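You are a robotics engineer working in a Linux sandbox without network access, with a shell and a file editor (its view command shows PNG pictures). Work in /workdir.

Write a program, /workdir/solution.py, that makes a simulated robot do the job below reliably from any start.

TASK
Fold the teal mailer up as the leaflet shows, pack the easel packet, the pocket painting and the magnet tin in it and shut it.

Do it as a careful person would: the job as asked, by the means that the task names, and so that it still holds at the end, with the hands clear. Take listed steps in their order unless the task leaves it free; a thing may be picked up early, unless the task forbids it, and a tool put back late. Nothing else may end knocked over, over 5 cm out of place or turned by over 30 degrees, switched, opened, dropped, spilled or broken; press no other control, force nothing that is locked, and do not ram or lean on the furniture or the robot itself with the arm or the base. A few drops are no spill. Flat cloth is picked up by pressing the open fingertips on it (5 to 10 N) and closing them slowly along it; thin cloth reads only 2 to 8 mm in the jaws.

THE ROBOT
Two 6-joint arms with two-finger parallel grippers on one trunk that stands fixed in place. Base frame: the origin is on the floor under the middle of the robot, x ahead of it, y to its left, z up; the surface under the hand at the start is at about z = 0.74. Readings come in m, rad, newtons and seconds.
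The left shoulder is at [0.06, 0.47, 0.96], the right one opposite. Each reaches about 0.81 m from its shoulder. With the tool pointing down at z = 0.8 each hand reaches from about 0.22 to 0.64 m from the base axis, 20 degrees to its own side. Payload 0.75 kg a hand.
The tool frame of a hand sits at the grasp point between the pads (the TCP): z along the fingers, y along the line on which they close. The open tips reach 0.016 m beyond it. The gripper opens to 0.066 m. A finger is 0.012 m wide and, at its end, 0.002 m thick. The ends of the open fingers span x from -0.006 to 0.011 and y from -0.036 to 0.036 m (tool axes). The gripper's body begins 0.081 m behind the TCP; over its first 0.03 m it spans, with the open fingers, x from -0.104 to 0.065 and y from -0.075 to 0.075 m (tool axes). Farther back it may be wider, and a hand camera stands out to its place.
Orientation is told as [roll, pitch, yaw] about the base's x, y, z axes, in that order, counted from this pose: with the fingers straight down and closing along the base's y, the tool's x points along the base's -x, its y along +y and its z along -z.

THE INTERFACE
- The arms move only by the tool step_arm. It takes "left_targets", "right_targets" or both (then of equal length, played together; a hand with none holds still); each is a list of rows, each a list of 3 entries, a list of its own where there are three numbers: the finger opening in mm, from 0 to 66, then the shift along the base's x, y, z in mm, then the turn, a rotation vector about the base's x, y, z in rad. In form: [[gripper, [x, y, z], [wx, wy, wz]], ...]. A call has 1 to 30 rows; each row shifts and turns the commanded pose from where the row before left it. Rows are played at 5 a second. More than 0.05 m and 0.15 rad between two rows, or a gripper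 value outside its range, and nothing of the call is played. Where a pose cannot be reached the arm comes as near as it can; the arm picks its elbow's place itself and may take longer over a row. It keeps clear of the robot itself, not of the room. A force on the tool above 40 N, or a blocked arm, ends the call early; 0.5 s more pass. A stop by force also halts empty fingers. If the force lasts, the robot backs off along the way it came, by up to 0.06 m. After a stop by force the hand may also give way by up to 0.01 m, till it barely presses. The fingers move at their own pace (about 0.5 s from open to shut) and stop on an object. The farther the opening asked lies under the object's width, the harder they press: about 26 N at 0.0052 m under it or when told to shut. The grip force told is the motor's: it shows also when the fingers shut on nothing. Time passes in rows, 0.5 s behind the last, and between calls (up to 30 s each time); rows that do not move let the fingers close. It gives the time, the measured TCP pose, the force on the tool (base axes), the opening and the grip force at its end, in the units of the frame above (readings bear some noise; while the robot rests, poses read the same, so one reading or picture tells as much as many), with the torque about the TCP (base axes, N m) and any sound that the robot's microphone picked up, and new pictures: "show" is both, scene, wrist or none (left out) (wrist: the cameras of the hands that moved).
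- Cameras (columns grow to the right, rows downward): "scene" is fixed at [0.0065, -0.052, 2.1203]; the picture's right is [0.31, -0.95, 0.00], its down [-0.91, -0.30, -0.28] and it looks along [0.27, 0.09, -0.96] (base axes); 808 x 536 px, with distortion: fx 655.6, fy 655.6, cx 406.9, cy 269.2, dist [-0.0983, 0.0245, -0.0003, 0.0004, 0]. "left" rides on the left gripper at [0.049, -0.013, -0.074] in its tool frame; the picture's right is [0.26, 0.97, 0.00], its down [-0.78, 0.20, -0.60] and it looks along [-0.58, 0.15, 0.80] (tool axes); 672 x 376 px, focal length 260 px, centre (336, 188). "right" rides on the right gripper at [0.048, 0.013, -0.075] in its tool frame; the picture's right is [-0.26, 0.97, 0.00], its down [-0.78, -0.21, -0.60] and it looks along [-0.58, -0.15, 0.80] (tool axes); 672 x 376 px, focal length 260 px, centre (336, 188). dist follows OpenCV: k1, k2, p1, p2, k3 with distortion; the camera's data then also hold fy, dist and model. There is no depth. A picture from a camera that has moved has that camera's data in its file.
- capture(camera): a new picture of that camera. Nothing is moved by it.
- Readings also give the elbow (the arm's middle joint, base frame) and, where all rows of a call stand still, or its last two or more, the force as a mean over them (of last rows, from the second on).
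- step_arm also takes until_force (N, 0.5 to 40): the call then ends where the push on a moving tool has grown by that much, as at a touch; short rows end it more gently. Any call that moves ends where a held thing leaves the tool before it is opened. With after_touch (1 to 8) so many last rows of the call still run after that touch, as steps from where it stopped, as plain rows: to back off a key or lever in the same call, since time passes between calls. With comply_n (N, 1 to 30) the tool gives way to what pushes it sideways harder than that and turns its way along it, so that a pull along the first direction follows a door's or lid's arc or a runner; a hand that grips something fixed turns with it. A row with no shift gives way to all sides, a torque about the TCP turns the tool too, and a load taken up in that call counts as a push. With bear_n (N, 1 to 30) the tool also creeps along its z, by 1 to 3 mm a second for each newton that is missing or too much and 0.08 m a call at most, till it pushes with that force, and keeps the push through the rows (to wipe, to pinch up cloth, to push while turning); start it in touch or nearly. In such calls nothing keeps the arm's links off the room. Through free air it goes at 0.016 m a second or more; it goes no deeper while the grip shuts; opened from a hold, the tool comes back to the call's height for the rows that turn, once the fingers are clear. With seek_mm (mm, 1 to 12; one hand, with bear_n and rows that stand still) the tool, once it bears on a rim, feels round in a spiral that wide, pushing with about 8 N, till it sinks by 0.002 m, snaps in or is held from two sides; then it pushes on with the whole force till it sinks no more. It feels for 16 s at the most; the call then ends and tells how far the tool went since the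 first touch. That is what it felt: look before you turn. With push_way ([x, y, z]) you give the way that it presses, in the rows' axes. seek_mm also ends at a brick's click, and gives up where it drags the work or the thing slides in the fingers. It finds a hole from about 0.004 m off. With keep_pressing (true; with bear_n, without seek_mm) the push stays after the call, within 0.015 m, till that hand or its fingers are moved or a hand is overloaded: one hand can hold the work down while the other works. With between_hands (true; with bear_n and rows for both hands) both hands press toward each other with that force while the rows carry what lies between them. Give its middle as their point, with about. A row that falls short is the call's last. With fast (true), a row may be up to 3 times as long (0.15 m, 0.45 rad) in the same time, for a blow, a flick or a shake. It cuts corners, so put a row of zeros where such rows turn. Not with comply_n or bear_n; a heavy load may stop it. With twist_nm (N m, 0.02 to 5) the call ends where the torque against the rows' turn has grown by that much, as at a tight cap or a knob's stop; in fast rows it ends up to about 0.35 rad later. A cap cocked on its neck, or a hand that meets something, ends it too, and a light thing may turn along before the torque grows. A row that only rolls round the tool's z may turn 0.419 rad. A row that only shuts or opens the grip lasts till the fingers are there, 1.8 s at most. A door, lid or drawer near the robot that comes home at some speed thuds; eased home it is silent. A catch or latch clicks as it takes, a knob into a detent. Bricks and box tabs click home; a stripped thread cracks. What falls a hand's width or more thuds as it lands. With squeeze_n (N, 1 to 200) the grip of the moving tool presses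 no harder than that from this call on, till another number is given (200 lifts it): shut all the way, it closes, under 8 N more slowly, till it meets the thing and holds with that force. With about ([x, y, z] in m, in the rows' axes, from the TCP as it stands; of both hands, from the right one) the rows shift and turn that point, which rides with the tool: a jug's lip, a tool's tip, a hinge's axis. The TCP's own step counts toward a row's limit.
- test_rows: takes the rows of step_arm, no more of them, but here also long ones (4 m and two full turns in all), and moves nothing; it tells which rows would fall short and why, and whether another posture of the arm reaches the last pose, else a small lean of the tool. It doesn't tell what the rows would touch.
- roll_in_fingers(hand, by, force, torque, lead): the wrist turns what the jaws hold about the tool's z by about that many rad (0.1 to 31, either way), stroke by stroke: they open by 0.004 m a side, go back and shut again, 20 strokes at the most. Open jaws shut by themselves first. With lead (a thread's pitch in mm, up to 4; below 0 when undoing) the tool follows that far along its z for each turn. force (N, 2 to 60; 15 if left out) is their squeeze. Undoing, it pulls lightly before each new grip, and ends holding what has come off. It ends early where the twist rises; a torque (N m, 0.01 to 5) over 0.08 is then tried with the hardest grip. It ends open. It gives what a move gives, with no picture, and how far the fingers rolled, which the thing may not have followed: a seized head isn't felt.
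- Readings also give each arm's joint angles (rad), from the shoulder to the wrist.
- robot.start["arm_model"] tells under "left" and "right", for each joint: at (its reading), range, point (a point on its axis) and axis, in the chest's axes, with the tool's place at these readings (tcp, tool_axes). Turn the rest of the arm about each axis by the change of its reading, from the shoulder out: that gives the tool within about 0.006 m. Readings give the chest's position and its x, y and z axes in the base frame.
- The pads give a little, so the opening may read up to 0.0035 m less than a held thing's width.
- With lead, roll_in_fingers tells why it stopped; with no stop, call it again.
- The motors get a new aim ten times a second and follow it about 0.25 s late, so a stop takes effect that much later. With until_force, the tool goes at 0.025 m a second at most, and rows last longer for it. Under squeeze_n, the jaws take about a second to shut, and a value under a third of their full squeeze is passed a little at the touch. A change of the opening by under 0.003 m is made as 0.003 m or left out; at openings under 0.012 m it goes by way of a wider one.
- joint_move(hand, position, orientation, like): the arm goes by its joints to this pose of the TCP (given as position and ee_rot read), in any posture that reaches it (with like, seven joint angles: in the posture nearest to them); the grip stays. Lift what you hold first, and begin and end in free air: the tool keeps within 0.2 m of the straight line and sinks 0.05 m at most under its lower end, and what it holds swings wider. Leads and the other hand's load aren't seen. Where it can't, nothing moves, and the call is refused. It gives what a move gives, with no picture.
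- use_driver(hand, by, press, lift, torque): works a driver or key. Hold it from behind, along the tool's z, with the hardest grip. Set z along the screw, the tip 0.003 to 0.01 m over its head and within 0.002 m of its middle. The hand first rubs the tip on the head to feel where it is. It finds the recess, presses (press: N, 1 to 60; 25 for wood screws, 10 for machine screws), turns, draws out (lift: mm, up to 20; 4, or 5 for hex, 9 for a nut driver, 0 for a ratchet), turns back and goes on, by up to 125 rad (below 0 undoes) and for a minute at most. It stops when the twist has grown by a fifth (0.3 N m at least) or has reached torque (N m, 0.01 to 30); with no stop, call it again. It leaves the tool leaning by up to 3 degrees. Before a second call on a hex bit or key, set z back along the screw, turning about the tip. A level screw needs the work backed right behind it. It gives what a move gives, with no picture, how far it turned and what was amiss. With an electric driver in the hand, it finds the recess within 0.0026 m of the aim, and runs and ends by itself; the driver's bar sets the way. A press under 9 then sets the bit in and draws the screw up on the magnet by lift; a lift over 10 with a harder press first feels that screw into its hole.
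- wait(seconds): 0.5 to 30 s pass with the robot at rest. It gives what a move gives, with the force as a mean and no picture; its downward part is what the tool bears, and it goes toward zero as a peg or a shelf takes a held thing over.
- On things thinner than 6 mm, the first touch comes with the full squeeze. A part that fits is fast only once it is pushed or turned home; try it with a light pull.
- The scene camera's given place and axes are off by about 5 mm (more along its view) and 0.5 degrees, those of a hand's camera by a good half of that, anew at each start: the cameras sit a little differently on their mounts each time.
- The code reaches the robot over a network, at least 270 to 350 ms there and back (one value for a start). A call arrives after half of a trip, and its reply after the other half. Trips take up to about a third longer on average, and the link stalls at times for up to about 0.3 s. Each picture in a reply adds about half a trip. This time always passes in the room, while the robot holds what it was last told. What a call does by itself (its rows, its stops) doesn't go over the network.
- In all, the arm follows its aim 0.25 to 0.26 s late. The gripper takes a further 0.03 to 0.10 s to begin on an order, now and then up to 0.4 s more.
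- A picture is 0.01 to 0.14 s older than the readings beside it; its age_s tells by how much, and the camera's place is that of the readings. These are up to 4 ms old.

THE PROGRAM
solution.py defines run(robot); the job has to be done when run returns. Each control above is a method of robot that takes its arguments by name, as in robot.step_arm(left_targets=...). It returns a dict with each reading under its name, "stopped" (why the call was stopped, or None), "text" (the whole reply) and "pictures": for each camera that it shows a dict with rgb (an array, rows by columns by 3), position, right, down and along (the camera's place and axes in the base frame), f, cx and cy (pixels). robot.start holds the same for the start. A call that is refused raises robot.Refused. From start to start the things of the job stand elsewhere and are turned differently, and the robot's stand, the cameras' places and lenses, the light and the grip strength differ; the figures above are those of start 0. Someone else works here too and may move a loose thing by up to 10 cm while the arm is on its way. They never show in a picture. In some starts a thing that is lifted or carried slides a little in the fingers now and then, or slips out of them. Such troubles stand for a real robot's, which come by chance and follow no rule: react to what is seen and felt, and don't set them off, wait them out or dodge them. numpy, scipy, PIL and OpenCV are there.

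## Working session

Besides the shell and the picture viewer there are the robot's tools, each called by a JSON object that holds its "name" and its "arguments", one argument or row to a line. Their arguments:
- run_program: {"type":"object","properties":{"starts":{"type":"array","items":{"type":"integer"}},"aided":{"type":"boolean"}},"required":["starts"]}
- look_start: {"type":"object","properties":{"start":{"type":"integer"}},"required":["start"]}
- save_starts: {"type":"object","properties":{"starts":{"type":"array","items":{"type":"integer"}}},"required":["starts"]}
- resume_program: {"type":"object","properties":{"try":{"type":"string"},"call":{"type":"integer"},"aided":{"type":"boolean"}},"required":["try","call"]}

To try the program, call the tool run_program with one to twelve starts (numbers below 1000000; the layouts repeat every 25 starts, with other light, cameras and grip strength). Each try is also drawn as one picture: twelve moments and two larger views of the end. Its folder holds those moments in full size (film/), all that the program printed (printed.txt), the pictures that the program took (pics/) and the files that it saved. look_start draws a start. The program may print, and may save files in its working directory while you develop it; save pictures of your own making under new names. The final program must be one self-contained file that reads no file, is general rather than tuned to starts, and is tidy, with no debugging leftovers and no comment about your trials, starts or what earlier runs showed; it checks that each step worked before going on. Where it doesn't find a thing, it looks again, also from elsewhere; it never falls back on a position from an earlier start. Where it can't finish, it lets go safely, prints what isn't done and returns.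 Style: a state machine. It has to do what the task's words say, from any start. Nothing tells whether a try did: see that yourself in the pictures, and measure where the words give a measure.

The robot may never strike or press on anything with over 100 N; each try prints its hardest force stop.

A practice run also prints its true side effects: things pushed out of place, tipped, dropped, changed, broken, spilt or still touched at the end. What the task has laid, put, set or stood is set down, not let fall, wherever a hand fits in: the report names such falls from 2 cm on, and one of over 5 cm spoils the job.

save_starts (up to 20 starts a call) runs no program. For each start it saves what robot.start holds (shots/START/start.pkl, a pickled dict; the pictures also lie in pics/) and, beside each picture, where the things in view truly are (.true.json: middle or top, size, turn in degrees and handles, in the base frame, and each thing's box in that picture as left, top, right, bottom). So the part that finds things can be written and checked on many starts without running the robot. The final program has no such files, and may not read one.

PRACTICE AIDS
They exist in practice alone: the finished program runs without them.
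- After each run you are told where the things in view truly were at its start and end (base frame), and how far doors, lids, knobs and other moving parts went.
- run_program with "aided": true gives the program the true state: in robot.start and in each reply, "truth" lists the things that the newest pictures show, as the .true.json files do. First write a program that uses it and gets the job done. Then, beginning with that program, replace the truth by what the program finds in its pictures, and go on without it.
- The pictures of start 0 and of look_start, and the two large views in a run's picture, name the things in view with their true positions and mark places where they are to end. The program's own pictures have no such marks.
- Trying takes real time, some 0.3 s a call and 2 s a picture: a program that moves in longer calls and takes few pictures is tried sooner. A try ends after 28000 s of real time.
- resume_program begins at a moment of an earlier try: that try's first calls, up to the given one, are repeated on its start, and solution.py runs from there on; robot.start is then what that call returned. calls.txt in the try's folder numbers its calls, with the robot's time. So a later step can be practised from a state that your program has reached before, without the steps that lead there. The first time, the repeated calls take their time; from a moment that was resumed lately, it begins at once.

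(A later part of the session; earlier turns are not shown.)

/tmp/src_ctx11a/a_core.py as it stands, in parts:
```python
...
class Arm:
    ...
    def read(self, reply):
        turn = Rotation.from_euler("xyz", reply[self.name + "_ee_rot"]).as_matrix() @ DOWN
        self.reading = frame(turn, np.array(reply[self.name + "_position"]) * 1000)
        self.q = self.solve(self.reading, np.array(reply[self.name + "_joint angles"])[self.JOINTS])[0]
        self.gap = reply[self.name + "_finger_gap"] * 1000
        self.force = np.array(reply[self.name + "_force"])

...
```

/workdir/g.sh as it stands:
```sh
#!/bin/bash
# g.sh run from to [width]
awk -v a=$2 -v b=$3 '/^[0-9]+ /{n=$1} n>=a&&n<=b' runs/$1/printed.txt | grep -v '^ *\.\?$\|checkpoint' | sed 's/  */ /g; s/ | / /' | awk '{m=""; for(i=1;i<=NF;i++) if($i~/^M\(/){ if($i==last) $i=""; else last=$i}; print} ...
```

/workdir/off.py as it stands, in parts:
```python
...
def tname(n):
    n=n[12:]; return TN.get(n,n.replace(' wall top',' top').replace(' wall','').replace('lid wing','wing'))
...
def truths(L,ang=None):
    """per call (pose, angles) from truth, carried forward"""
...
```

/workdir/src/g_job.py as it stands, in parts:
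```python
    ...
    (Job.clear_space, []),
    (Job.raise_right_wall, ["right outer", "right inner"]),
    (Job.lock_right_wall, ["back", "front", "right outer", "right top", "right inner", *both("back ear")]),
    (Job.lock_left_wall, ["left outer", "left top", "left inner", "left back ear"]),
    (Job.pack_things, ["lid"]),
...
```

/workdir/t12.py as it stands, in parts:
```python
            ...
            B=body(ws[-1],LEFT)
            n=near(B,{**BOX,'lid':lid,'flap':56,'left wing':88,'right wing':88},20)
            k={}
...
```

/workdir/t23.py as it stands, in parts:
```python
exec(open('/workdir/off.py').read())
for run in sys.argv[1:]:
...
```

```bash
cd /workdir && ./g.sh 073_start86 436 458 200; echo; ./g.sh 073_start83 430 442 200; echo; ./g.sh 073_start84 442 454 200
```

```text
436 - r(-44,-176,142) e(1,4,2) F(0,-1,-3) g66.0 M(367,-5)y1 
-- shut_lid
437 tuck_flap l(75,72,35) e(-3,0,-1) F(-5,3,4) g0.0 
438 l(74,46,28) e(-4,-2,0) F(-6,3,3) g0.0 
439 l(54,50,29) e(2,2,1) F(-5,3,2) g0.0 M(366,-5)y2 
440 r(-38,-89,226) e(2,1,1) F(-2,-6,-1) g66.0 
 see (369,-6)y2 Lid=-2 T=59 LT=90[93] LI=90[86] 
441 r(52,10,209) e(-1,2,1) F(-2,-2,2) g54.0  T=61
442 r(-2,11,123) e(11,3,13) F(2,-1,10) g54.8  T=125 Lid=25 B=91
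443 r(1,11,116) e(17,3,21) F(6,3,13) g54.4 
444 r(2,8,99) e(16,-1,11) F(-1,-4,0) g52.4 M(350,-8)y3 Lid=17 T=132 ['stopped in row 6 (right hand): the held thing left the tool; the commanded pose is now the measured one']
445 l(51,47,29) e(-1,0,-1) F(-2,2,0) g0.0 M(349,-8)y4 Lid=14 T=130 
446 r(2,7,99) e(1,0,0) F(1,1,-1) g52.4 
Trouble in the step 'shut the lid': a move ended early: stopped in row 6 (right hand): the held thing left the tool; the commanded pose is now the measured one.
447 back_off l(51,47,29) e(-1,0,0) F(-1,2,0) g0.0  Lid=13 T=129
448 l(51,47,29) e(0,0,0) F(-2,1,0) g0.0 
449 l(75,92,59) e(-1,0,-2) F(6,-2,-5) g0.0 
450 l(76,92,124) e(2,0,-1) F(0,1,-2) g0.0 
451 r(2,7,99) e(1,0,0) F(0,0,0) g52.4 
452 r(2,7,99) e(1,0,0) F(1,1,0) g52.4 
453 r(-9,-1,154) e(-1,-2,-4) F(0,0,-4) g52.8 M(337,-16)y8 TILT2 Lid=5 T=119 
454 r(-11,-4,149) e(-2,-3,-5) F(4,8,-2) g52.8 M(335,-19)y7 TILT2 
455 look_over l(-62,177,201) e(-2,2,1) F(3,-2,0) g66.0 r(-61,-175,200) e(-1,0,0) F(3,4,0) g65.6 M(319,-69)y44 T=65 Lid=12 
 see (320,-70)y44 Lid=13 LT=90[93] 
-- shut_lid
456 - l(183,220,136) e(2,-1,1) F(2,-2,0) g66.0 
457 hold_wall r(-43,-182,140) e(2,-2,0) F(-5,-2,1) g65.6 
 see (320,-70)y44 
Trouble in the step 'shut the lid': a pose is out of the right arm's reach.
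458 back_off l(181,223,135) e(2,0,0) F(3,-2,1) g66.0 

430 look_over l(-62,173,200) e(-2,-2,0) F(-1,-1,-2) g66.1 r(-62,-174,196) e(-2,1,-4) F(-2,-3,-1) g65.8 M(371,-11)y5 
 see (374,-9)y5 Lid=-1 LW=88 LT=90[85] LI=90[94] RW=94 
-- fold_lid_parts
-- shut_lid
431 tuck_flap l(76,47,28) e(-2,-1,0) F(-5,2,3) g0.0 
432 l(54,48,28) e(2,0,0) F(-4,2,3) g0.0 M(369,-11)y6 
433 r(-39,-91,221) e(1,-1,-4) F(-2,-5,-2) g65.8 
 see (370,-11)y7 Lid=-1 T=56 LT=90[85] LI=90[94] 
434 r(49,8,208) e(-1,0,-2) F(0,1,3) g53.9  T=64 Lid=-0
435 r(-14,11,108) e(-1,2,-2) F(0,2,5) g54.8 M(369,-12)y7 T=118 Lid=43 B=91 
436 r(-15,11,98) e(1,3,3) F(0,1,6) g54.8 M(370,-12)y7 Lid=50 
437 r(-15,14,94) e(-1,5,7) F(1,4,3) g55.4 M(370,-11)y7 T=114 Lid=59 ['stopped in row 6 (right hand): the held thing left the tool; the commanded pose is now the measured one']
438 l(59,46,28) e(0,-1,1) F(-1,-1,0) g0.0 M(370,-12)y8 T=117 
439 r(-14,14,95) e(0,0,1) F(-3,-2,1) g53.1 M(371,-12)y8 
Trouble in the step 'shut the lid': a move ended early: stopped in row 6 (right hand): the held thing left the tool; the commanded pose is now the measured one.
440 back_off l(59,46,28) e(0,-1,1) F(-1,0,1) g0.0 
441 l(59,46,28) e(1,-1,1) F(-1,0,0) g0.0 
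442 l(83,92,58) e(0,1,-1) F(6,-3,-4) g0.0 M(372,-11)y8 T=116 

442 - r(-46,-180,143) e(-1,0,3) F(4,3,-1) g66.1 M(369,-10)y4 
-- shut_lid
443 tuck_flap l(79,73,36) e(0,1,-1) F(-5,2,2) g0.0 
444 l(76,47,28) e(-2,-1,0) F(-6,2,2) g0.0 
445 l(55,48,28) e(3,0,0) F(-4,3,3) g0.0 M(367,-10)y5 
446 r(-39,-91,224) e(1,-1,-1) F(-2,-4,-1) g66.1 
 see (368,-5)y6 Lid=-1 T=58 LW=108[87] LT=90[86] LI=90[93] 
447 r(50,10,209) e(-1,1,0) F(2,1,2) g53.9  T=62
448 r(-3,10,123) e(10,2,13) F(4,2,10) g55.7  T=125 Lid=26 B=91
449 r(-7,10,108) e(10,1,13) F(2,1,9) g55.4  Lid=34 RW=88
450 r(-8,12,100) e(5,3,13) F(0,1,2) g52.2 M(365,-11)y6 T=128 Lid=44 LW=88 ['stopped in row 5 (right hand): the held thing left the tool; the commanded pose is now the measured one']
451 l(55,46,28) e(0,0,0) F(-3,2,1) g0.0  Lid=42
452 r(-8,12,101) e(0,0,0) F(0,2,1) g52.8 
Trouble in the step 'shut the lid': a move ended early: stopped in row 5 (right hand): the held thing left the tool; the commanded pose is now the measured one.
453 back_off l(55,46,28) e(0,0,1) F(-2,1,0) g0.0 
454 l(55,46,28) e(0,0,1) F(-2,1,2) g0.0 
```

```bash
cd /workdir && grep -l "shut the lid': a move ended early" runs/*/printed.txt; ls runs/073_start86 runs/073_start86/film; ./g.sh 073_start85 405 445 200
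```

```text
runs/073_start83/printed.txt
runs/073_start84/printed.txt
runs/073_start86/printed.txt
runs/073_start86:
calls.txt
ck_end.pkl
ck_s0.pkl
ck_s1.pkl
ck_s10.pkl
ck_s11.pkl
ck_s12.pkl
ck_s2.pkl
ck_s3.pkl
ck_s4.pkl
ck_s5.pkl
ck_s6.pkl
ck_s7.pkl
ck_s8.pkl
ck_s9.pkl
film
film.png
log.pkl
pics
printed.txt
solution.py

runs/073_start86/film:
00_0s.png
01_36s.png
02_77s.png
03_124s.png
04_189s.png
05_277s.png
06_442s.png
07_616s.png
08_803s.png
09_942s.png
10_1102s.png
11_1268s.png
405 l(75,46,26) e(-3,-2,-2) F(-6,3,3) g0.0 M(372,-10)y4 
406 l(53,47,27) e(1,-1,-1) F(-6,4,2) g0.0 M(370,-11)y6 
407 r(-39,-90,225) e(1,0,0) F(-3,-4,-1) g65.8 
 see (373,-14)y5 Lid=-1 T=58 LW=100[86] LT=90[93] LI=90[86] 
408 r(53,9,210) e(2,0,2) F(0,0,3) g53.7 
409 r(-2,11,125) e(11,2,15) F(3,2,10) g54.8  T=125 Lid=26 B=91
410 r(-14,11,102) e(2,2,7) F(0,1,6) g54.5  T=121 Lid=46 LW=88 RW=88
411 r(-11,14,98) e(3,5,11) F(-4,-7,5) g54.5 M(370,-10)y6 Lid=51 
412 r(-20,13,91) e(5,5,10) F(-2,-3,4) g63.8 M(370,-11)y6 Lid=67 T=105 
413 r(-26,10,78) e(0,3,0) F(-2,-2,5) g63.5 M(368,-13)y6 Lid=91 T=88 
414 l(-39,178,139) e(-1,-1,0) F(-1,1,-4) g65.8 
415 l(-46,179,139) e(-1,-1,-1) F(-3,4,0) g65.8 
416 r(-25,8,149) e(1,-2,-1) F(0,1,-3) g66.0 
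417 look_at_lid r(-29,-176,137) e(-1,1,0) F(0,1,1) g66.0 
418 r(-38,-170,80) e(0,0,0) F(2,0,1) g66.0 
 see (367,-15)y6 Lid=91 LW=100[89] LT=90[93] LI=90[86] RW=86[89] 
419 r(-45,-179,142) e(0,1,2) F(4,2,-1) g66.0 
420 press_lid r(-39,-3,123) e(1,2,2) F(-2,-6,-1) g66.0 
421 r(-41,-5,71) e(-1,0,0) F(0,0,16) g66.0 
422 
423 r(-39,-3,123) e(1,2,2) F(1,0,-1) g66.0 
424 look_at_lid r(-23,-172,109) e(0,1,0) F(0,-1,2) g66.0 
425 r(-38,-169,80) e(0,1,0) F(1,0,3) g66.0 
 see (367,-14)y6 Lid=91 LW=100[89] LT=90[93] LI=90[86] RW=86[89] 
426 r(-45,-179,143) e(0,1,3) F(4,2,-1) g66.0 
427 look_over l(-62,174,200) e(-2,-1,0) F(0,0,-3) g65.8 r(-60,-173,204) e(0,2,4) F(-2,-1,-2) g66.0 
 see (370,-14)y6 T=85 LW=100[89] LT=90[93] LI=90[86] RW=86[89] 
UNDONE []
```

```bash
cd /workdir && cat off.py | head -60; cat t25.py; cat src/b_mailer.py
```

```text
import pickle,time,glob,sys
exec(''.join(open(f).read() for f in sorted(glob.glob('/workdir/src/*.py'))))
np.set_printoptions(suppress=True,linewidth=200,precision=2)
def start(s): return pickle.load(open(f'/workdir/shots/{s%25}/start.pkl','rb'))
def log(n): 
    f=glob.glob(f'/workdir/runs/{n}/log.pkl') or glob.glob(f'/workdir/runs/{n}*/log.pkl'); assert len(f)==1,f
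    L=pickle.load(open(f[0],'rb'))
    for e in L:
        for p in e['reply']['pictures'].values():
            if p['rgb'].ndim<3: p['rgb']=cv2.imdecode(p['rgb'],1)
    return L
TN={'front wall':'front','back wall':'back','tuck flap':'flap'}
def tname(n):
    n=n[12:]; return TN.get(n,n.replace(' wall top',' top').replace(' wall','').replace('lid wing','wing'))
def arms_of(e):
    st=pickle.loads(e['state']); A={}
    for k,d in st['arms'].items(): A[k]=Arm.__new__(Arm); A[k].__dict__.update(d)
    return A,st['job']
def views_of(e):
    A,_=arms_of(e); return [View(e['reply']['pictures'][a.name],a) for a in A.values() if a.name in e['reply'].get('pictures',{})]
def truths(L,ang=None):
    """per call (pose, angles) from truth, carried forward"""
    ang=dict(ang or {c:arms_of(L[0])[1]['angles'][c] for c in CREASES}); pose=None; out={}
    for e in L:
        for t in e['reply'].get('truth',[]):
            if t['name']=='teal mailer': pose=frame(rz(t['yaw']+90),[*(np.array(t['centre'][:2])*1000),BOARD_Z])
            if 'now' in t: ang[tname(t['name'])]=t['now']
        out[e['n']]=(pose,dict(ang))
    return out
def overlay(view,pose,angles,txt=''):
    s=Sight(view); im=view.rgb.copy(); i,p,a,o=s.edges(stacked(pose,angles),3)
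    for px,f in zip(s.pixels(p),np.isfinite(o)): cv2.circle(im,tuple((px*16).astype(int)),20,(255,255,0) if f else (255,0,0),-1,cv2.LINE_AA,4)
    cv2.putText(im,txt,(5,18),0,.6,(255,0,255),2); return im
def sheet(ims,f='/workdir/v/a.png',n=2):
    ims=list(ims); n=min(n,len(ims)); ims+=[ims[0]*0]*(-len(ims)%n)
    cv2.imwrite(f,np.vstack([np.hstack(ims[i:i+n]) for i in range(0,len(ims),n)])[...,::-1])
import re,glob,sys
for f in sorted(sum([glob.glob(f'runs/{r}*/printed.txt') for r in sys.argv[2:]],[])):
    P=[' '.join(l.split()) for l in open(f)]; on=False
    for i,l in enumerate(P):
        if l.startswith('-- '): on=sys.argv[1] in l
        if on and re.match(r'\d+ l\(.* r\(',l) and re.match(r'\d+ \|',P[i+2]):
            r=l.split(' r(')[1].split('|')[0]; lf=l.split(' F')[1].split()[0]
            see=next(x for x in P[i:] if x.startswith('see'))
            print(f[5:-12],l.split()[0],'L',lf,'r('+r,'>',P[i+1].split()[2],P[i+1].split()[3],*re.findall(r' F=\d+',P[i+1]),see.split()[2])


# ------------------------------------------------------------------ mailer

BOARD_Z = 748.8
BOARD_SIZE = np.array([450.0, 820.0])
CARD = 2.9

Panel = namedtuple("Panel", "parent pivot axis outline")


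def mirrored(half):
    """A whole outline from its left half, anticlockwise."""
    half = np.array(half, float)
    return np.r_[half, half[::-1] * [1, -1]]


def cut_panels():
    """The panels of the flat blank, each after the one that it hangs on."""
    panels = {
        "floor": Panel(None, (0, 0), (0, 1), mirrored([(54, 88.2), (-54, 88.2)])),
        "front": Panel("floor", (-54, 0), (0, 1), mirrored([(-54, 85), (-123, 85), (-123, 11.2), (-115, 8), (-112, 2)])),
        "back": Panel("floor", (54, 0), (0, -1), mirrored([(123, 85), (54, 85)])),
        "lid": Panel("back", (123, 0), (0, -1), mirrored([(228, 77), (123, 77)])),
        "flap": Panel("lid", (228, 0), (0, -1),
                      mirrored([(291.1, 52.3), (287.7, 63.2), (278.4, 70.8), (268.4, 72.6), (228, 72.5)])),
    }
    ear = np.array([(121.2, 85), (119.4, 110.6), (105.2, 135.2), (61, 135.2), (57.2, 131.5), (57.2, 85)])
    wing = [(222, 77), (200.4, 137.4), (170.3, 137.4), (150.3, 121.8), (136.9, 106.9), (129.8, 94.5), (124.9, 77)]
    inner = [(51.3, 164.2), (48.4, 231.8), (38, 231.8), (37, 234.8), (18, 234.8), (17, 231.8)]
    inner += [(-x, y) for x, y in inner[::-1]]
    for side, name in NAME.items():
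        for part, parent, pivot, outline in (
                ("front ear", "front", 85, ear[::-1] * [-1, 1]),
                ("back ear", "back", 85, ear),
                ("wing", "lid", 77, wing),
                ("outer", "floor", 88.2, [(55.5, 88.2), (55.5, 157.3), (-55.5, 157.3), (-55.5, 88.2)]),
                ("top", name + " outer", 157.3, [(51.5, 157.3), (51.3, 164.2), (-51.3, 164.2), (-51.5, 157.3)]),
                ("inner", name + " top", 164.2, inner)):
            outline = (np.array(outline, float) * [1, side])[::side]
            panels[f"{name} {part}"] = Panel(parent, (0, pivot * side), (side, 0), outline)
    return panels


PANELS = cut_panels()
BLANK = mirrored([
    (291.1, 52.3), (287.7, 63.2), (278.4, 70.8), (268.4, 72.6), (228, 72.5), (228, 77), (222, 77.3), (200.4, 137.4),
    (170.3, 137.4), (150.3, 121.8), (136.9, 106.9), (129.8, 94.5), (124.9, 77.3), (123, 77), (123, 85), (121.1, 85.1),
    (119.4, 110.6), (105.2, 135.2), (61, 135.2), (55.5, 131.5), (55.5, 160), (51.5, 160), (48.4, 231.8), (38, 231.8),
    (37, 234.8), (18, 234.8), (17, 231.8), (-17, 231.8), (-18, 234.8), (-37, 234.8), (-38, 231.8), (-48.4, 231.8),
    (-51.5, 160), (-55.5, 160), (-55.5, 131.5), (-61, 135.2), (-105.2, 135.2), (-119.4, 110.6), (-121.1, 85.1),
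    (-123, 85), (-123, 11.2), (-115, 8), (-112, 2)])


def panel_poses(pose, angles):
    """Where the flat blank's coordinates of each panel lie when the creases have these angles."""
    poses = {"floor": pose}
    for name, panel in PANELS.items():
        if panel.parent:
            pivot = np.array([*panel.pivot, CARD / 2])
            turn = spin(np.array([*panel.axis, 0]) * np.radians(angles[name]))
            poses[name] = poses[panel.parent] @ frame(turn, pivot - turn @ pivot)
    return poses


def panel_distance(points, panel):
    """How near the nearest of some points, given in the flat blank's coordinates, comes to a panel's bounds."""
    return np.linalg.norm(points - np.clip(points, [*panel.outline.min(0), 0], [*panel.outline.max(0), CARD]), axis=1).min()
--
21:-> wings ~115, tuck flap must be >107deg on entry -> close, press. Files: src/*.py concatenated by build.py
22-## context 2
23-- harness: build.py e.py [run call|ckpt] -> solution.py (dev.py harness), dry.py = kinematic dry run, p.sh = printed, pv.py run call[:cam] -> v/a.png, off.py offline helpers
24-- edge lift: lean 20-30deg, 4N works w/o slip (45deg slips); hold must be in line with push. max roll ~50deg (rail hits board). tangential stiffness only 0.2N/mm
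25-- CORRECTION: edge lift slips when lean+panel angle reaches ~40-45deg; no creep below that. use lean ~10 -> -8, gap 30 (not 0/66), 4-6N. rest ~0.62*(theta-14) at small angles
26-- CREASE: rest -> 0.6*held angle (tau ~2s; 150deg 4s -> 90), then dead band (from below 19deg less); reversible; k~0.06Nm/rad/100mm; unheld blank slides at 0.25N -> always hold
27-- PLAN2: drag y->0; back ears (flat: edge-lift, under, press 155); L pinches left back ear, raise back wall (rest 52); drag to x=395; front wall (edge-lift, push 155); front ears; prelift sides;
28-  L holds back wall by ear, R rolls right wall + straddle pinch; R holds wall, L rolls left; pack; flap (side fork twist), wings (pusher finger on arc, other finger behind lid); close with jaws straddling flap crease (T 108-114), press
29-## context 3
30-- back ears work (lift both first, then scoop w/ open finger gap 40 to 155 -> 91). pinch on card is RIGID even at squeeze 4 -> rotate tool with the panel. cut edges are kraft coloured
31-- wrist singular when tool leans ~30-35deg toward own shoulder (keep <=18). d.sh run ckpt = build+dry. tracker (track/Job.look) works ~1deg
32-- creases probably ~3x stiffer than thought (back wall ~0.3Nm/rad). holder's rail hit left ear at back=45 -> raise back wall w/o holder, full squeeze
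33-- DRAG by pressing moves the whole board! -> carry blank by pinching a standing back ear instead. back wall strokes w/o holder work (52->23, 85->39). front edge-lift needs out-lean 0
--
50:- 048: tuck_flap + press_lid work w/o holder, lid stays 91.5. lid's outer face is printed (blue/orange/yellow) -> tracker said 77; treat as don't-care
51-- src/c_wares.py: find_thing (template NCC; true >=0.7, false <=0.65). src/f_pack.py: pick/place. stack order tin, painting, easel
52-## context 6
53-- easel uses inkiness trait (true>=0.77)
54-- leaflet leans back 38deg from x_c0+333: clear. mailer-frame start plan ported in e_steps
55-- g_job.py now has full state machine (STATES/work/run). ed.py has sub()/between() edit helpers
56-- 050 (6 starts, 30 min): start 5 full success. s.sh N = summary; g.sh run from to = log excerpt
57-- a stop resets BOTH arms' commands (holder loses force) -> resync both, re-apply load
58-## context 7
59-- rv.py renders synthetic views; tool yaw 50-65 sees whole mailer between fingers (READY/BESIDE/OVERVIEW changed)
60-- wing push yaws the box in a far-wall pinch -> hold the wing's own side wall (ACROSS). raise_back now with left holder
61-- 051: holder in raise_back blocked left ear (B max 77); front edge-lift slipped in 20/21 tries (6/6 ok in 050, same rows)
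62-## context 8
--
67:- 056 (10 starts): 1,27 ok; 12,3,24 tipped back; 16,10,29,31 box pushed away in tuck_flap; 33 easel not picked
68:- tuck needs backstop (left finger behind back wall): box slid 11-14mm, T only 96
69-- 056 causes: holder (38,gap24) landed on back wall foot -> B low -> tips; front lift slips when blank yaws at lift-off -> aim push at holder; recovery clear_space too eager
70-- painting trait now gaudiness (true>=.7,false<=.45); t13/t14 = offline tests (/tmp/TV.pkl)
71-## context 10
72-- 058: 11/12. start 25: box slid 5mm onto backstop (gap) -> flap tip hit front wall. fix: backstop touches before the look; reopen_lid for retries
73:- reopening the lid by the flap w/o holder tips the box (060); direct re-tuck from lid 54 instead
74:- direct re-tuck fails (061; lid yields) -> reopen with ridge holder
75:- 062: reopen_lid with ridge holder + re-tuck works
76-- front edge lift: faster arc (5deg/row) fixes slip in start 34 (064)
77-- 065 (42,43,46,47,48,50,52,54,56,57,58,62): 8 ok; 42,46,57 gave up (things not found?); 54 lid only 87
78-  46: search_blank guesses poor (big offsets) -> two-pass calibration; 57/42: glare on painting lowers score; 54: easel jumped 25mm at release, blocked wing; holder force stop 40N in front lift
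79-- ctx11: two-pass survey, fair thresholds, stack order painting,tin,easel (no seesaw), straighten (works 068), TRIES 6
80-- 069 (aided 12 starts): 12/12 (backup /tmp/src_ctx11a)
81-- edge lift: lift-off in 4 single calls (0,2,4,6 deg) avoids slip (072)
```

```bash
cd /workdir && cat > t26.py <<'EOF'
import sys
exec(open('/workdir/off.py').read())
for f in sorted(sum([glob.glob(f'/workdir/runs/{r}*/printed.txt') for r in sys.argv[1:]],[])):
    run=f.split('/')[-2]
    P=[' '.join(l.split()) for l in open(f)]
    ns=[int(l.split()[0]) for l in P if re.match(r'\d+ tuck_flap',l)]
    if not ns: continue
    L=pickle.load(open(f.replace('printed.txt','log.pkl'),'rb'))
    T=truths(L); E={e['n']:e for e in L}
    n0=ns[0]
    # first call with the right hand's gap at 54
    n=next(k for k in range(n0,n0+12) if abs(E[k]['reply']['right_finger_gap']*1000-54)<3)
    s=run[:3]+run[9:]+' '
    x0=T[n][0][0,3]
    for k in range(n,n+6):
        if k not in E: break
        p,a=T[k]
        s+='| %3.0f %3.0f dx%3.0f g%2.0f%s'%(a['lid'],a['flap'],p[0,3]-x0,E[k]['reply']['right_finger_gap']*1000,'!' if E[k]['reply']['stopped'] else ' ')
    p,a=T[n]
    print(s,'W %.0f %.0f'%(a['left wing'],a['right wing']))
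EOF
python t26.py 058 065 069 073
```

```text
05810 |  -1  58 dx  0 g54 |  42 116 dx  1 g54 |  51 117 dx  1 g55 |  58 116 dx  1 g55 |  74 103 dx  1 g64 |  91  88 dx  0 g64  W 86 88
05816 |  -0  62 dx  0 g54 |  38 120 dx  0 g54 |  50 118 dx  0 g54 |  59 113 dx  0 g54 |  72 103 dx  0 g66 |  91  88 dx -1 g66  W 89 85
05819 |  -0  60 dx  0 g54 |  45 110 dx  4 g54 |  56 110 dx  4 g54 |  63 107 dx  4 g54 |  75 102 dx  4 g66 |  91  88 dx  3 g66  W 88 86
05820 |  -1  60 dx  0 g54 |  42 116 dx  1 g54 |  51 114 dx  1 g55 |  58 110 dx  1 g55 |  71 104 dx  1 g66 |  92  88 dx  0 g66  W 87 87
05824 |  -1  58 dx  0 g54 |  41 115 dx  2 g54 |  52 115 dx  2 g55 |  57 115 dx  2 g55 |  71 104 dx  2 g66 |  91  88 dx  2 g66  W 88 99
05825 |  -0  63 dx  0 g54 |  48 108 dx  5 g54 |  54 108 dx  5 g54 |  55 107 dx  5 g55 |  76  63 dx  5 g64 |  86  53 dx  5 g66  W 90 88
0583 |  -0  62 dx  0 g54 |  44 113 dx  4 g54 |  55 112 dx  4 g54 |  61 108 dx  5 g54 |  74 102 dx  4 g64 |  91  88 dx  4 g64  W 88 87
05834 |  -0  62 dx  0 g54 |  47 109 dx  6 g54 |  59 108 dx  6 g52 |  66 105 dx  6 g53 |  77 100 dx  6 g66 |  91  88 dx  6 g66  W 89 87
05836 |  -0  65 dx  0 g54 |  46 110 dx  4 g54 |  55 109 dx  4 g54 |  60 107 dx  4 g54 |  70 104 dx  4 g66 |  91  88 dx  3 g66  W 90 86
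05838 |  -1  59 dx  0 g54 |  43 112 dx  3 g54 |  52 113 dx  3 g53 |  60 109 dx  3 g54 |  72 103 dx  2 g64 |  91  88 dx  2 g64  W 88 86
05839 |  -1  62 dx  0 g54 |  38 119 dx  0 g52 |  52 115 dx  0 g53 |  60 110 dx  0 g53 |  73 103 dx  0 g64 |  91  88 dx -2 g64  W 86 85
05840 |  -1  58 dx  0 g54 |  40 116 dx  2 g54 |  50 117 dx  2 g54 |  56 116 dx  2 g54 |  72 104 dx  2 g66 |  91  88 dx  1 g66  W 88 90
06543 |  -1  62 dx  0 g54 |  39 119 dx  1 g54 |  48 120 dx  1 g55 |  54 117 dx  1 g54 |  71 104 dx  0 g64 |  91  88 dx -1 g64  W 88 88
06547 |  -1  62 dx  0 g54 |  26 124 dx  0 g55 |  39 128 dx  0 g53 |  52 121 dx  0 g54 |  66 106 dx  0 g64 |  91  88 dx -2 g64  W 83 84
06548 |  -1  60 dx  0 g54 |  42 115 dx  1 g54 |  51 115 dx  1 g54 |  57 113 dx  1 g54 |  71 104 dx  1 g66 |  91  88 dx  0 g66  W 89 88
06550 |  -1  58 dx  0 g54 |  38 118 dx  0 g54 |  49 118 dx  0 g54 |  54 119 dx  0 g54 |  67 106 dx  0 g66 |  91  88 dx  0 g66  W 86 89
06552 |  -1  57 dx  0 g54 |  37 121 dx  0 g54 |  47 122 dx  0 g54 |  52 121 dx  0 g54 |  68 105 dx  0 g66 |  91  88 dx  0 g66  W 88 89
06554 |  -1  57 dx  0 g54 |  39 118 dx  0 g55 |  48 121 dx  0 g52 |  52 120 dx  0 g52 |  67 106 dx  0 g66 |  80  98 dx  0 g66  W 90 90
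06556 |  -1  62 dx  0 g54 |  42 116 dx  1 g54 |  51 117 dx  1 g55 |  60 114 dx  1 g54 |  74 102 dx  1 g66 |  91  88 dx  0 g66  W 87 87
06558 |  -0  60 dx  0 g54 |  40 120 dx  0 g54 |  49 119 dx  0 g54 |  56 117 dx  0 g54 |  69 105 dx  0 g66 |  91  88 dx  0 g66  W 90 88
06562 |  -1  57 dx  0 g54 |  38 119 dx  0 g55 |  46 120 dx  0 g55 |  52 119 dx  0 g55 |  68 105 dx  0 g66 |  91  88 dx -1 g66  W 86 87
06942 |   1  63 dx  0 g54 |  42 117 dx  1 g54 |  51 118 dx  1 g54 |  57 116 dx  1 g54 |  75 102 dx -1 g64 |  91  88 dx -1 g64  W 87 86
06946 |   0  64 dx  0 g54 |  43 116 dx  1 g52 |  51 117 dx  1 g52 |  59 114 dx  1 g52 |  72 103 dx  1 g64 |  91  88 dx  0 g64  W 87 85
06957 |  -0  60 dx  0 g54 |  40 118 dx  1 g55 |  49 118 dx  1 g55 |  54 120 dx  1 g55 |  73 103 dx  0 g64 |  91  88 dx -1 g64  W 85 87
06963 |  -1  64 dx  0 g54 |  40 118 dx  1 g54 |  50 117 dx  1 g55 |  54 117 dx  1 g55 |  71 104 dx  1 g66 |  91  88 dx -1 g66  W 92 85
06964 |  -0  61 dx  0 g54 |  38 119 dx  0 g54 |  48 120 dx  0 g54 |  53 120 dx  0 g54 |  71 104 dx  0 g64 |  91  88 dx -1 g64  W 86 86
06965 |  -1  59 dx  0 g54 |  34 119 dx  0 g55 |  45 120 dx  0 g55 |  51 117 dx  0 g55 |  66 106 dx -1 g64 |  87  92 dx -1 g64  W 88 83
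06966 |  -0  61 dx  0 g54 |  38 123 dx  0 g54 |  48 123 dx  0 g52 |  56 122 dx  0 g52 |  74 103 dx -1 g66 |  91  88 dx -1 g66  W 80 84
06968 |  -0  62 dx  0 g54 |  42 114 dx  1 g54 |  51 114 dx  1 g54 |  58 110 dx  2 g54 |  72 103 dx  1 g64 |  91  88 dx  0 g64  W 94 84
06969 |  -1  58 dx  0 g54 |  40 116 dx  0 g54 |  50 117 dx  0 g54 |  56 117 dx  0 g54 |  69 105 dx  0 g66 |  91  88 dx -1 g66  W 86 87
06970 |  -1  61 dx  0 g54 |  40 117 dx  1 g54 |  49 117 dx  1 g54 |  53 117 dx  1 g55 |  69 105 dx  0 g66 |  91  88 dx -2 g66  W 89 86
06973 |  -1  60 dx  0 g54 |  36 121 dx  0 g54 |  45 123 dx  0 g54 |  49 123 dx  0 g54 |  66 106 dx  0 g66 |  91  88 dx  0 g66  W 87 87
06974 |  -1  61 dx  0 g54 |  38 120 dx  0 g54 |  48 121 dx  0 g54 |  52 122 dx  0 g54 |  71 104 dx -1 g64 |  91  88 dx -1 g66  W 87 89
07375 |  -1  60 dx  0 g54 |  36 123 dx  0 g54 |  46 124 dx  0 g54 |  50 125 dx  0 g55 |  64 107 dx -1 g64 |  72 103 dx -1 g65  W 89 87
07376 |  -0  63 dx  0 g54 |  40 118 dx  1 g54 |  49 120 dx  1 g54 |  54 120 dx  2 g54 |  72 104 dx  1 g64 |  91  88 dx  1 g66  W 86 90
07377 |   0  61 dx  0 g54 |  39 120 dx  0 g54 |  48 121 dx  0 g54 |  54 121 dx  0 g54 |  71 104 dx  0 g66 |  91  88 dx  0 g66  W 84 87
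07378 |  -1  60 dx  0 g54 |  36 121 dx  0 g55 |  46 122 dx  0 g53 |  51 122 dx  0 g53 |  65 106 dx  0 g66 |  91  88 dx  0 g66  W 88 87
07379 |  -1  59 dx  0 g54 |  40 119 dx  0 g54 |  48 120 dx  0 g54 |  53 119 dx  0 g54 |  66 106 dx  0 g66 |  91  88 dx  0 g66  W 88 87
07380 |  -0  64 dx  0 g54 |  43 116 dx  1 g54 |  52 116 dx  1 g55 |  61 112 dx  1 g55 |  76 101 dx  1 g66 |  91  88 dx  0 g66  W 86 86
07381 |  -1  58 dx  0 g54 |  36 119 dx  0 g54 |  47 120 dx  0 g54 |  52 120 dx  0 g55 |  64 106 dx -1 g66 |  91  88 dx -1 g66  W 88 88
07383 |  -0  64 dx  0 g54 |  43 118 dx  0 g55 |  50 119 dx  1 g55 |  59 114 dx  1 g55!|  58 117 dx  1 g54 |  58 117 dx  2 g53  W 87 94
07384 |  -1  62 dx  0 g54 |  26 125 dx  0 g56 |  34 126 dx  0 g55 |  44 128 dx -2 g52!|  42 129 dx -2 g53 |  42 129 dx -2 g53  W 87 85
07385 |  -1  60 dx  0 g54 |  26 125 dx  0 g55 |  46 121 dx  0 g54 |  51 121 dx  0 g54 |  67 105 dx  0 g64 |  91  88 dx -2 g64  W 86 85
07386 |  -1  61 dx  0 g54 |  25 125 dx  0 g55 |  26 126 dx  0 g54 |  17 132 dx-16 g52!|  14 130 dx-17 g52 |  13 129 dx-17 g52  W 84 84
07397 |  -0  61 dx  0 g54 |  38 118 dx  0 g54 |  48 119 dx  0 g55 |  52 119 dx  0 g55 |  67 106 dx  1 g64 |  91  88 dx  0 g64  W 86 88
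```

```bash
cd /workdir && cat > t27.py <<'EOF'
import sys
exec(open('/workdir/off.py').read())
for run in sys.argv[1:]:
    f=glob.glob(f'/workdir/runs/{run}*/printed.txt')[0]
    P=[' '.join(l.split()) for l in open(f)]
    ns=[int(l.split()[0]) for l in P if re.match(r'\d+ tuck_flap',l)]
    L=pickle.load(open(f.replace('printed.txt','log.pkl'),'rb'))
    T=truths(L); E={e['n']:e for e in L}
    n=next(k for k in range(ns[0],ns[0]+12) if abs(E[k]['reply']['right_finger_gap']*1000-54)<3)
    for k in range(n,n+4):
        p,a=T[k]
        seen={tname(t['name']) for t in E[k]['reply'].get('truth',[]) if 'now' in t}
        print(run,k,' '.join('%s=%.1f%s'%(''.join(w[0] for w in c.split()) if ' ' in c else c,a[c],'' if c in seen else '?') for c in ('lid','flap','back','left wing','right wing','left outer','left top','left inner','right outer','right top','right inner')))
EOF
python t27.py 073_start86 073_start85 073_start84 065_start47 069_start66 069_start65 073_start80
```

```text
073_start86 441 lid=-0.8 flap=61.2 back=89.6 lw=84.5 rw=83.9 lo=89.6 lt=93.0 li=86.4 ro=89.6? rt=92.4? ri=87.0?
073_start86 442 lid=25.0 flap=125.2 back=91.1 lw=84.7 rw=84.6 lo=89.6 lt=93.0 li=86.4 ro=89.6? rt=92.4? ri=87.0?
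073_start86 443 lid=25.5 flap=125.8 back=91.1 lw=85.1 rw=85.1 lo=89.6 lt=93.0 li=86.4 ro=89.6? rt=92.4? ri=87.0?
073_start86 444 lid=16.8 flap=132.4 back=91.1 lw=84.5 rw=83.9 lo=89.6 lt=93.0 li=86.4 ro=89.6? rt=92.4 ri=87.0?
073_start85 408 lid=-0.8 flap=60.0 back=89.6 lw=85.6 rw=84.9 lo=89.6 lt=93.0 li=86.3 ro=89.6? rt=92.1? ri=87.3?
073_start85 409 lid=25.5 flap=125.1 back=91.1 lw=85.6 rw=85.0 lo=89.6 lt=93.0 li=86.4 ro=89.6? rt=92.1? ri=87.3?
073_start85 410 lid=46.3 flap=120.6 back=91.1 lw=88.3 rw=88.3 lo=89.6 lt=93.0 li=86.4 ro=89.6? rt=92.1? ri=87.3?
073_start85 411 lid=51.0 flap=120.9 back=91.1 lw=88.4 rw=88.4 lo=89.6 lt=93.0 li=86.4 ro=89.6? rt=92.1? ri=87.3?
073_start84 447 lid=-0.6 flap=61.9 back=89.6 lw=86.6 rw=84.8 lo=89.6 lt=86.4 li=93.0 ro=89.6? rt=92.7? ri=86.7?
073_start84 448 lid=25.6 flap=125.3 back=91.1 lw=86.6 rw=84.8 lo=89.6 lt=86.4 li=93.0 ro=89.6? rt=92.7? ri=86.7?
073_start84 449 lid=34.4 flap=125.6 back=91.1 lw=87.8 rw=87.7 lo=89.6 lt=86.4 li=93.0 ro=89.6? rt=92.7? ri=86.7?
073_start84 450 lid=44.1 flap=128.1 back=91.1 lw=88.3 rw=88.3 lo=89.6 lt=86.4 li=93.0 ro=89.6? rt=92.7? ri=86.7?
065_start47 398 lid=-0.6 flap=62.4 back=89.5 lw=82.6 rw=84.0 lo=89.6 lt=93.2 li=86.2 ro=89.6? rt=85.5? ri=93.9?
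065_start47 399 lid=25.6 flap=124.2 back=91.1 lw=84.5 rw=86.1 lo=89.7 lt=94.9 li=85.5 ro=89.6? rt=85.5? ri=93.9?
065_start47 400 lid=38.8 flap=127.8 back=91.1 lw=88.1 rw=88.1 lo=89.7 lt=94.8 li=85.5 ro=89.6? rt=85.5? ri=93.9?
065_start47 401 lid=52.5 flap=121.2 back=91.1 lw=88.2 rw=88.4 lo=89.7 lt=94.8 li=85.5 ro=89.6? rt=85.5? ri=93.9?
069_start66 398 lid=-0.4 flap=61.4 back=89.6 lw=80.1 rw=83.5 lo=89.6 lt=84.9 li=94.4 ro=89.6? rt=86.1? ri=93.3?
069_start66 399 lid=37.5 flap=123.0 back=91.1 lw=88.1 rw=88.1 lo=89.6 lt=84.9 li=94.4 ro=89.6? rt=86.1? ri=93.3?
069_start66 400 lid=47.6 flap=123.3 back=91.1 lw=88.3 rw=88.3 lo=89.6 lt=84.9 li=94.4 ro=89.6? rt=86.1? ri=93.3?
069_start66 401 lid=55.9 flap=121.5 back=91.1 lw=88.5 rw=88.5 lo=89.6 lt=84.9 li=94.4 ro=89.6? rt=86.1? ri=93.3?
069_start65 413 lid=-0.7 flap=58.8 back=89.7 lw=88.0 rw=82.9 lo=89.6 lt=93.7 li=85.7 ro=89.6? rt=86.1? ri=93.3?
069_start65 414 lid=34.4 flap=119.0 back=91.1 lw=88.0 rw=87.8 lo=89.6 lt=93.7 li=85.7 ro=89.6? rt=86.1? ri=93.3?
069_start65 415 lid=45.4 flap=119.7 back=91.1 lw=88.3 rw=88.3 lo=89.6 lt=93.7 li=85.7 ro=89.6? rt=86.1? ri=93.3?
069_start65 416 lid=51.2 flap=117.0 back=91.1 lw=88.4 rw=88.4 lo=89.6 lt=93.7 li=85.7 ro=89.6? rt=86.1? ri=93.3?
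073_start80 468 lid=-0.1 flap=64.0 back=89.6 lw=86.1 rw=86.3 lo=89.6 lt=84.7 li=94.6 ro=89.6? rt=86.4? ri=93.0?
073_start80 469 lid=43.0 flap=116.1 back=90.8 lw=88.2 rw=88.2 lo=89.6 lt=84.8 li=94.6 ro=89.6? rt=86.4? ri=93.0?
073_start80 470 lid=52.5 flap=116.1 back=90.8 lw=88.4 rw=88.4 lo=89.6 lt=84.8 li=94.6 ro=89.6? rt=86.4? ri=93.0?
073_start80 471 lid=60.8 flap=111.8 back=90.8 lw=88.6 rw=88.6 lo=89.6 lt=84.8 li=94.6 ro=89.6? rt=86.4? ri=93.0?
```

```bash
cd /workdir && cat src/e_steps.py
```

```text
# ----------------------------------------------------------------- folding

SIDE = ("outer", "top", "inner", "front_ear", "back_ear")
TO_SIDE = [Way(place, tool(0, 0, -50), 40) for place in ((-50, -85, 92), (-6, -85, 55))]
TO_FRONT = [Way(place, tool(-90, 32), OPEN) for place in ((-90, -160, 110), (-85, 30, 86), (-55, 48, 58))]
BY_EAR = Way((55, -165, 95), tool(0, 15), OPEN)


def hold_in_line(hand):
    """Hold the flat back wall down, in line with the other hand's push on its ear."""
    spots = [(-50, tool(90, 30)), (-62, tool(90, 35)), (-74, tool(90, 38))]
    if hand.angle("back_ear") > 30:
        spots = [(-18, tool(-90, 17))]
    y, turn = max(spots, key=lambda spot: min(0.2, hand.ease(Way((88, spot[0], 40), spot[1]))))
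    hand.hold(88, y, turn, 50, 16)


def lift_back_ear(hand):
    hand.look(BY_EAR)
    hand.lift_edge("back_ear", (85, -135.2), tool(0, 12), 44)
    hand.look(BY_EAR, back_ear=(15, 10))
    check(hand.angle("back_ear") > 8, "a back ear did not lift")


def fold_back_ear(hand, last):
    def way(angle):
        turn = tool(0, np.interp(angle, [60, 150], [40, 32]))
        return Way(hand.on("back_ear", (85, -123, 0), back_ear=angle), turn, 40, (3, -20, 16))

    first = max(4, hand.angle("back_ear") - 20)
    hand.go(moved(way(first), (0, -28, 35)), moved(way(first), (0, -23, 0)), speed=15)
    hand.go(*map(way, span(first, last)), speed=7)
    hand.pause(3)
    hand.go(*map(way, span(last, 60, 18)), moved(way(60), (0, -25, 45)))
    hand.look(BY_EAR, back_ear=(90, 15))


def pinch_ear(hand, lean, ear=90.0, point=(78, -119)):
    """Pinch the standing back ear; gives the way that holds it at any angle of the back wall."""
    def grip(wall, gap=0.0, rise=0.0):
        turn = ry(-wall) @ rx(90 - ear) @ tool(0, 0, max(lean + first, wall - 47) - rise / 6)
        place = hand.on("back_ear", (*point, CARD / 2), back_ear=ear, back=wall)
        return Way(place - rise * turn[:, 2], turn, gap, (3, 0, 11))

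    first = hand.angle("back")
    hand.look(grip(first, 50, 60), back=(first, 4))
    first = hand.angle("back")
    hand.go(grip(first, 50), speed=15)
    hand.go(grip(first))
    check(0.7 < hand.arm.gap < 6, "the back ear is not in the jaws")
    return grip


def slide_by_ear(hand, goal):
    grip, wall = pinch_ear(hand, -5), hand.angle("back")
    hand.drag(grip(wall), goal)
    hand.go(grip(wall, 50))
    hand.look(grip(wall, 50, 60), back=(wall, 4))


def raise_back(hand):
    first = hand.angle("back")
    lean = min(15, 5 + first / 2, 42 - first)
    last = min(97, first + lean + 60)
    grip, rest = pinch_ear(hand, lean), 0.62 * (last - 20)
    hand.go(*map(grip, span(hand.angle("back"), last, 5)), speed=7)
    hand.pause(6)
    hand.go(*map(grip, span(last, rest)), speed=10)
    hand.go(grip(rest, 50))
    hand.look(grip(rest, 50, 60), Way((60, -130, 110), tool(0, 20, -10)), back=(rest, 12), lid=(0, 4))


def behind_front(hand, angle, push=0.0):
    """The way on which a finger drives the front wall: against its edge at first, later behind it."""
    depth = np.interp(angle, [50, 75], [0, 14])
    place = hand.on("front", (depth - 123, -42, 0), front=angle)
    turn = tool(-87, np.interp(angle, [40, 90], [3, 25]), np.interp(angle, [45, 120], [-14, -8]))
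    return Way(place, turn, 30, (3, depth / 10 - 16.4, 2 + depth), push * np.array([cos(angle), 0, -sin(angle)]))


def lift_front(hand, step):
    hand.look(READY)
    hand.go(Way((-120, -70, 70), tool(-70, 5, -5), 30))
    hand.lift_edge("front", (-123, -40), tool(-87, 4, -12), 46, push=14, step=step)
    hand.look(Way((-125, -60, 70), tool(-80, 5, -5), OPEN), front=(15, 10))


def raise_front(hand):
    first = hand.angle("front")
    start = moved(behind_front(hand, first), (-8, 0, 0))
    hand.go(moved(start, (0, 0, 25)), start, speed=15)
    hand.go(*[behind_front(hand, angle, np.interp(angle, [40, 60], [3, 0])) for angle in span(first, 100, 5)], speed=8)
    hand.pause(1)
    hand.look(behind_front(hand, 80), behind_front(hand, 60), Way((-105, -45, 45)), Way((-95, -70, 110), tool(-30, 10, 5), OPEN), front=(45, 20))
    check(hand.angle("front") > 32, "the front wall did not rise")


def crease_front(hand, last=148):
    first = hand.angle("front") - 10
    start = behind_front(hand, first)
    hand.go(moved(start, (0, 0, 35)), start)
    hand.go(*[behind_front(hand, angle) for angle in span(first, last)], speed=10)
    hand.pause(7)
    hand.go(*[behind_front(hand, angle) for angle in span(last, 70, 18)], Way((-70, -60, 105)))
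    hand.look(READY, front=(85, 15), front_ear=(-15, 10), **{hand.other.part("front ear"): (-15, 10)})


def fold_front_ear(hand, last=168):
    def way(angle):
        turn = tool(0, np.interp(angle, [20, 70, 120], [0, 22, 30]), np.interp(angle, [20, 70, 120], [-25, 0, 11]))
        return Way(hand.on("front_ear", (-65, -125, -3.5), front_ear=angle, front=84), turn, 0)

    first = hand.angle("front_ear")
    start = way(first - 30)
    hand.go(moved(start, start.turn[:, 2] * -85), start)
    hand.go(*map(way, span(first - 10, last)), speed=7)
    hand.pause(3)
    hand.go(*map(way, span(last, 60, 18)), Way((-20, -140, 100), tool(0, 15, 10)))
    hand.look(READY, front=(80, 6), front_ear=(95, 30))


def right_front(hand):
    def way(angle):
        return Way(hand.on("front", (-108, -62, -4.5), front=angle), tool(0, 12, -25), 0)

    first = hand.angle("front") - 14
    hand.go(moved(way(first), (-20, 0, 45)), way(first))
    hand.go(*map(way, span(first, 94)), speed=6)
    hand.pause(1.5)
    hand.go(way(75), moved(way(75), (-20, 0, 45)))
    hand.look(READY, front=(87, 6))


def lift_side(hand):
    hand.look(Way((-20, -215, 90), tool(0, 12), OPEN))
    hand.lift_edge("inner", (0, -231.8), tool(0, 12), 54)
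    hand.look(Way((-20, -225, 90), tool(0, 20), OPEN), inner=(15, 10))
    check(hand.angle("inner") > 7, "a side wall did not lift")


def raise_side(hand):
    def way(outer, inner):
        place = hand.on("inner", (0, -200, 0), outer=outer, inner=inner)
        return Way(place, tool(0, np.interp(outer, [10, 70], [40, 32])), 50, (3, -25, 16))

    bent = hand.angle("inner") + 12
    hand.go(moved(way(0, 0), (0, -60, 45)), moved(way(0, 0), (0, -38, 6)), speed=20)
    hand.go(way(0, 8), *[way(outer, bent) for outer in span(0, 90)], speed=10)
    hand.pause(3)
    hand.go(*[way(outer, bent - 12) for outer in span(80, 25, 20)], Way((-10, -215, 110)))
    hand.look(Way((-50, -215, 150), tool(0, 20, 5), OPEN), outer=(40, 20), inner=(bent - 12, 6))
    check(hand.angle("outer") > 25, "a side wall did not rise")


def hold_back(hand, wall=87):
    """Hold the back wall up by its ear, a little short of upright, so that a side wall has room to roll in."""
    grip = pinch_ear(hand, 43 - hand.angle("back"), 80, (109, -107))
    hand.go(*map(grip, span(hand.angle("back"), wall, 5)), grip(wall)._replace(force=-10 * UP), speed=7)
    hand.mailer.angles.update({"back": wall, hand.part("back ear"): 80})
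    return grip


def lower_back(hand, grip, wall=46):
    hand.go(*map(grip, span(hand.angle("back"), wall, 5)), speed=5)
    hand.mailer.angles["back"] = wall


def right_back_ear(hand, last=106):
    def way(angle):
        return Way(hand.on("back_ear", (95, -122, -4.5), back_ear=angle), tool(-30, 10, -25), 0)

    first = hand.angle("back_ear") - 20
    hand.go(moved(way(first), (-20, -25, 35)), way(first))
    hand.go(*map(way, span(first, last)), speed=6)
    hand.pause(1)
    hand.go(moved(way(60), (-20, -25, 35)), speed=15)
    hand.look(BESIDE, back_ear=(90, 8))


def astride(z, gap, out=0.0):
    """The way that has one finger on the outside of the side wall and the other inside the mailer."""
    return Way((-10, -89, z), tool(180, out, -8), gap, (3, max(gap, 9) / 2, 16))


def roll_side(hand):
    gap, bent = 20.0, hand.angle("inner") + 8

    def way(outer, top=0.0):
        height = np.interp(outer + bent, [88, 100], [58, 0])
        place = hand.on("inner", (-10, -173.5 - height, 0), outer=outer, top=top, inner=bent)
        thickness = np.interp(height, [0, 45, 58], [1.5, 19.5, 23])
        turn = tool(np.interp(outer, [40, 75], [165, 180]), np.interp(top, [40, 90], [17, 12]), -8)
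        return Way(place, turn, gap, (3, -gap / 2 - thickness, 16 - 0.93 * height))

    first = min(hand.angle("outer"), 88 - bent)
    hand.go(Way((-20, -215, 150), tool(90, 15), gap), moved(way(first), (0, -25, 70)), moved(way(first), (0, -25, 0)))
    hand.go(*map(way, span(first, 91, 5)), speed=10)
    hand.go(*[way(91, top) for top in span(15, 90, 16)], speed=3)
    hand.go(astride(55, 22, 8), astride(45, 26, 8), astride(30, 34, 8), astride(16, 38, 8), speed=4)


def set_tabs(hand):
    """Pinch the double wall shut at its foot and wipe it down, till its tabs click into their slots."""
    for force in (14, 17, 20):
        hand.squeeze(*[astride(17, gap, gap / 5) for gap in (33, 28, 23, 18, 13, 0)])
        hand.go(*[astride(17, 0)] * 3, squeeze_n=force - 5)
        hand.go(astride(8, 0)._replace(force=-force * UP), speed=1.5)
        hand.go(astride(8, 0))
        hand.go(Way(None, gap=38), squeeze_n=200)
        if hand.rig.clicks >= 2:
            break
        hand.go(astride(17, 38, 6), speed=4)
    hand.rise(95)
    check(hand.rig.clicks, "the tabs of a side wall did not click")


def press_ridge(hand):
    way = Way((-5, -83, 72), tool(90, 5, -22), 0)
    hand.look(Way((-25, -100, 100), tool(150, 10, -20), OPEN), **dict.fromkeys(SIDE, (90, 2)))
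    check(hand.angle("outer") > 80, "a side wall has sprung open")
    hand.go(moved(way, (-5, 0, 15)))
    hand.go(way, speed=4)
    for force in (8, 16, 26):
        hand.go(way._replace(force=-force * UP))
    hand.go(way, moved(way, (-8, 0, 25)), speed=10)
    hand.mailer.lock([hand.part(name) for name in SIDE])


def hold_wall(hand, path, force=8.0):
    hand.look(BESIDE)
    hand.go(*path[:-1])
    hand.go(path[-1], speed=15)
    hand.go(Way(None, gap=0))
    check(0.7 < hand.arm.gap < 13, "the wall is not in the jaws")
    hand.go(Way(None, force=-force * UP))


def leave_wall(hand, path):
    hand.go(Way(None))
    hand.go(Way(None, gap=path[-1].gap))
    hand.go(path[-2], speed=15)
    hand.look(*path[-2::-1], BESIDE)
```

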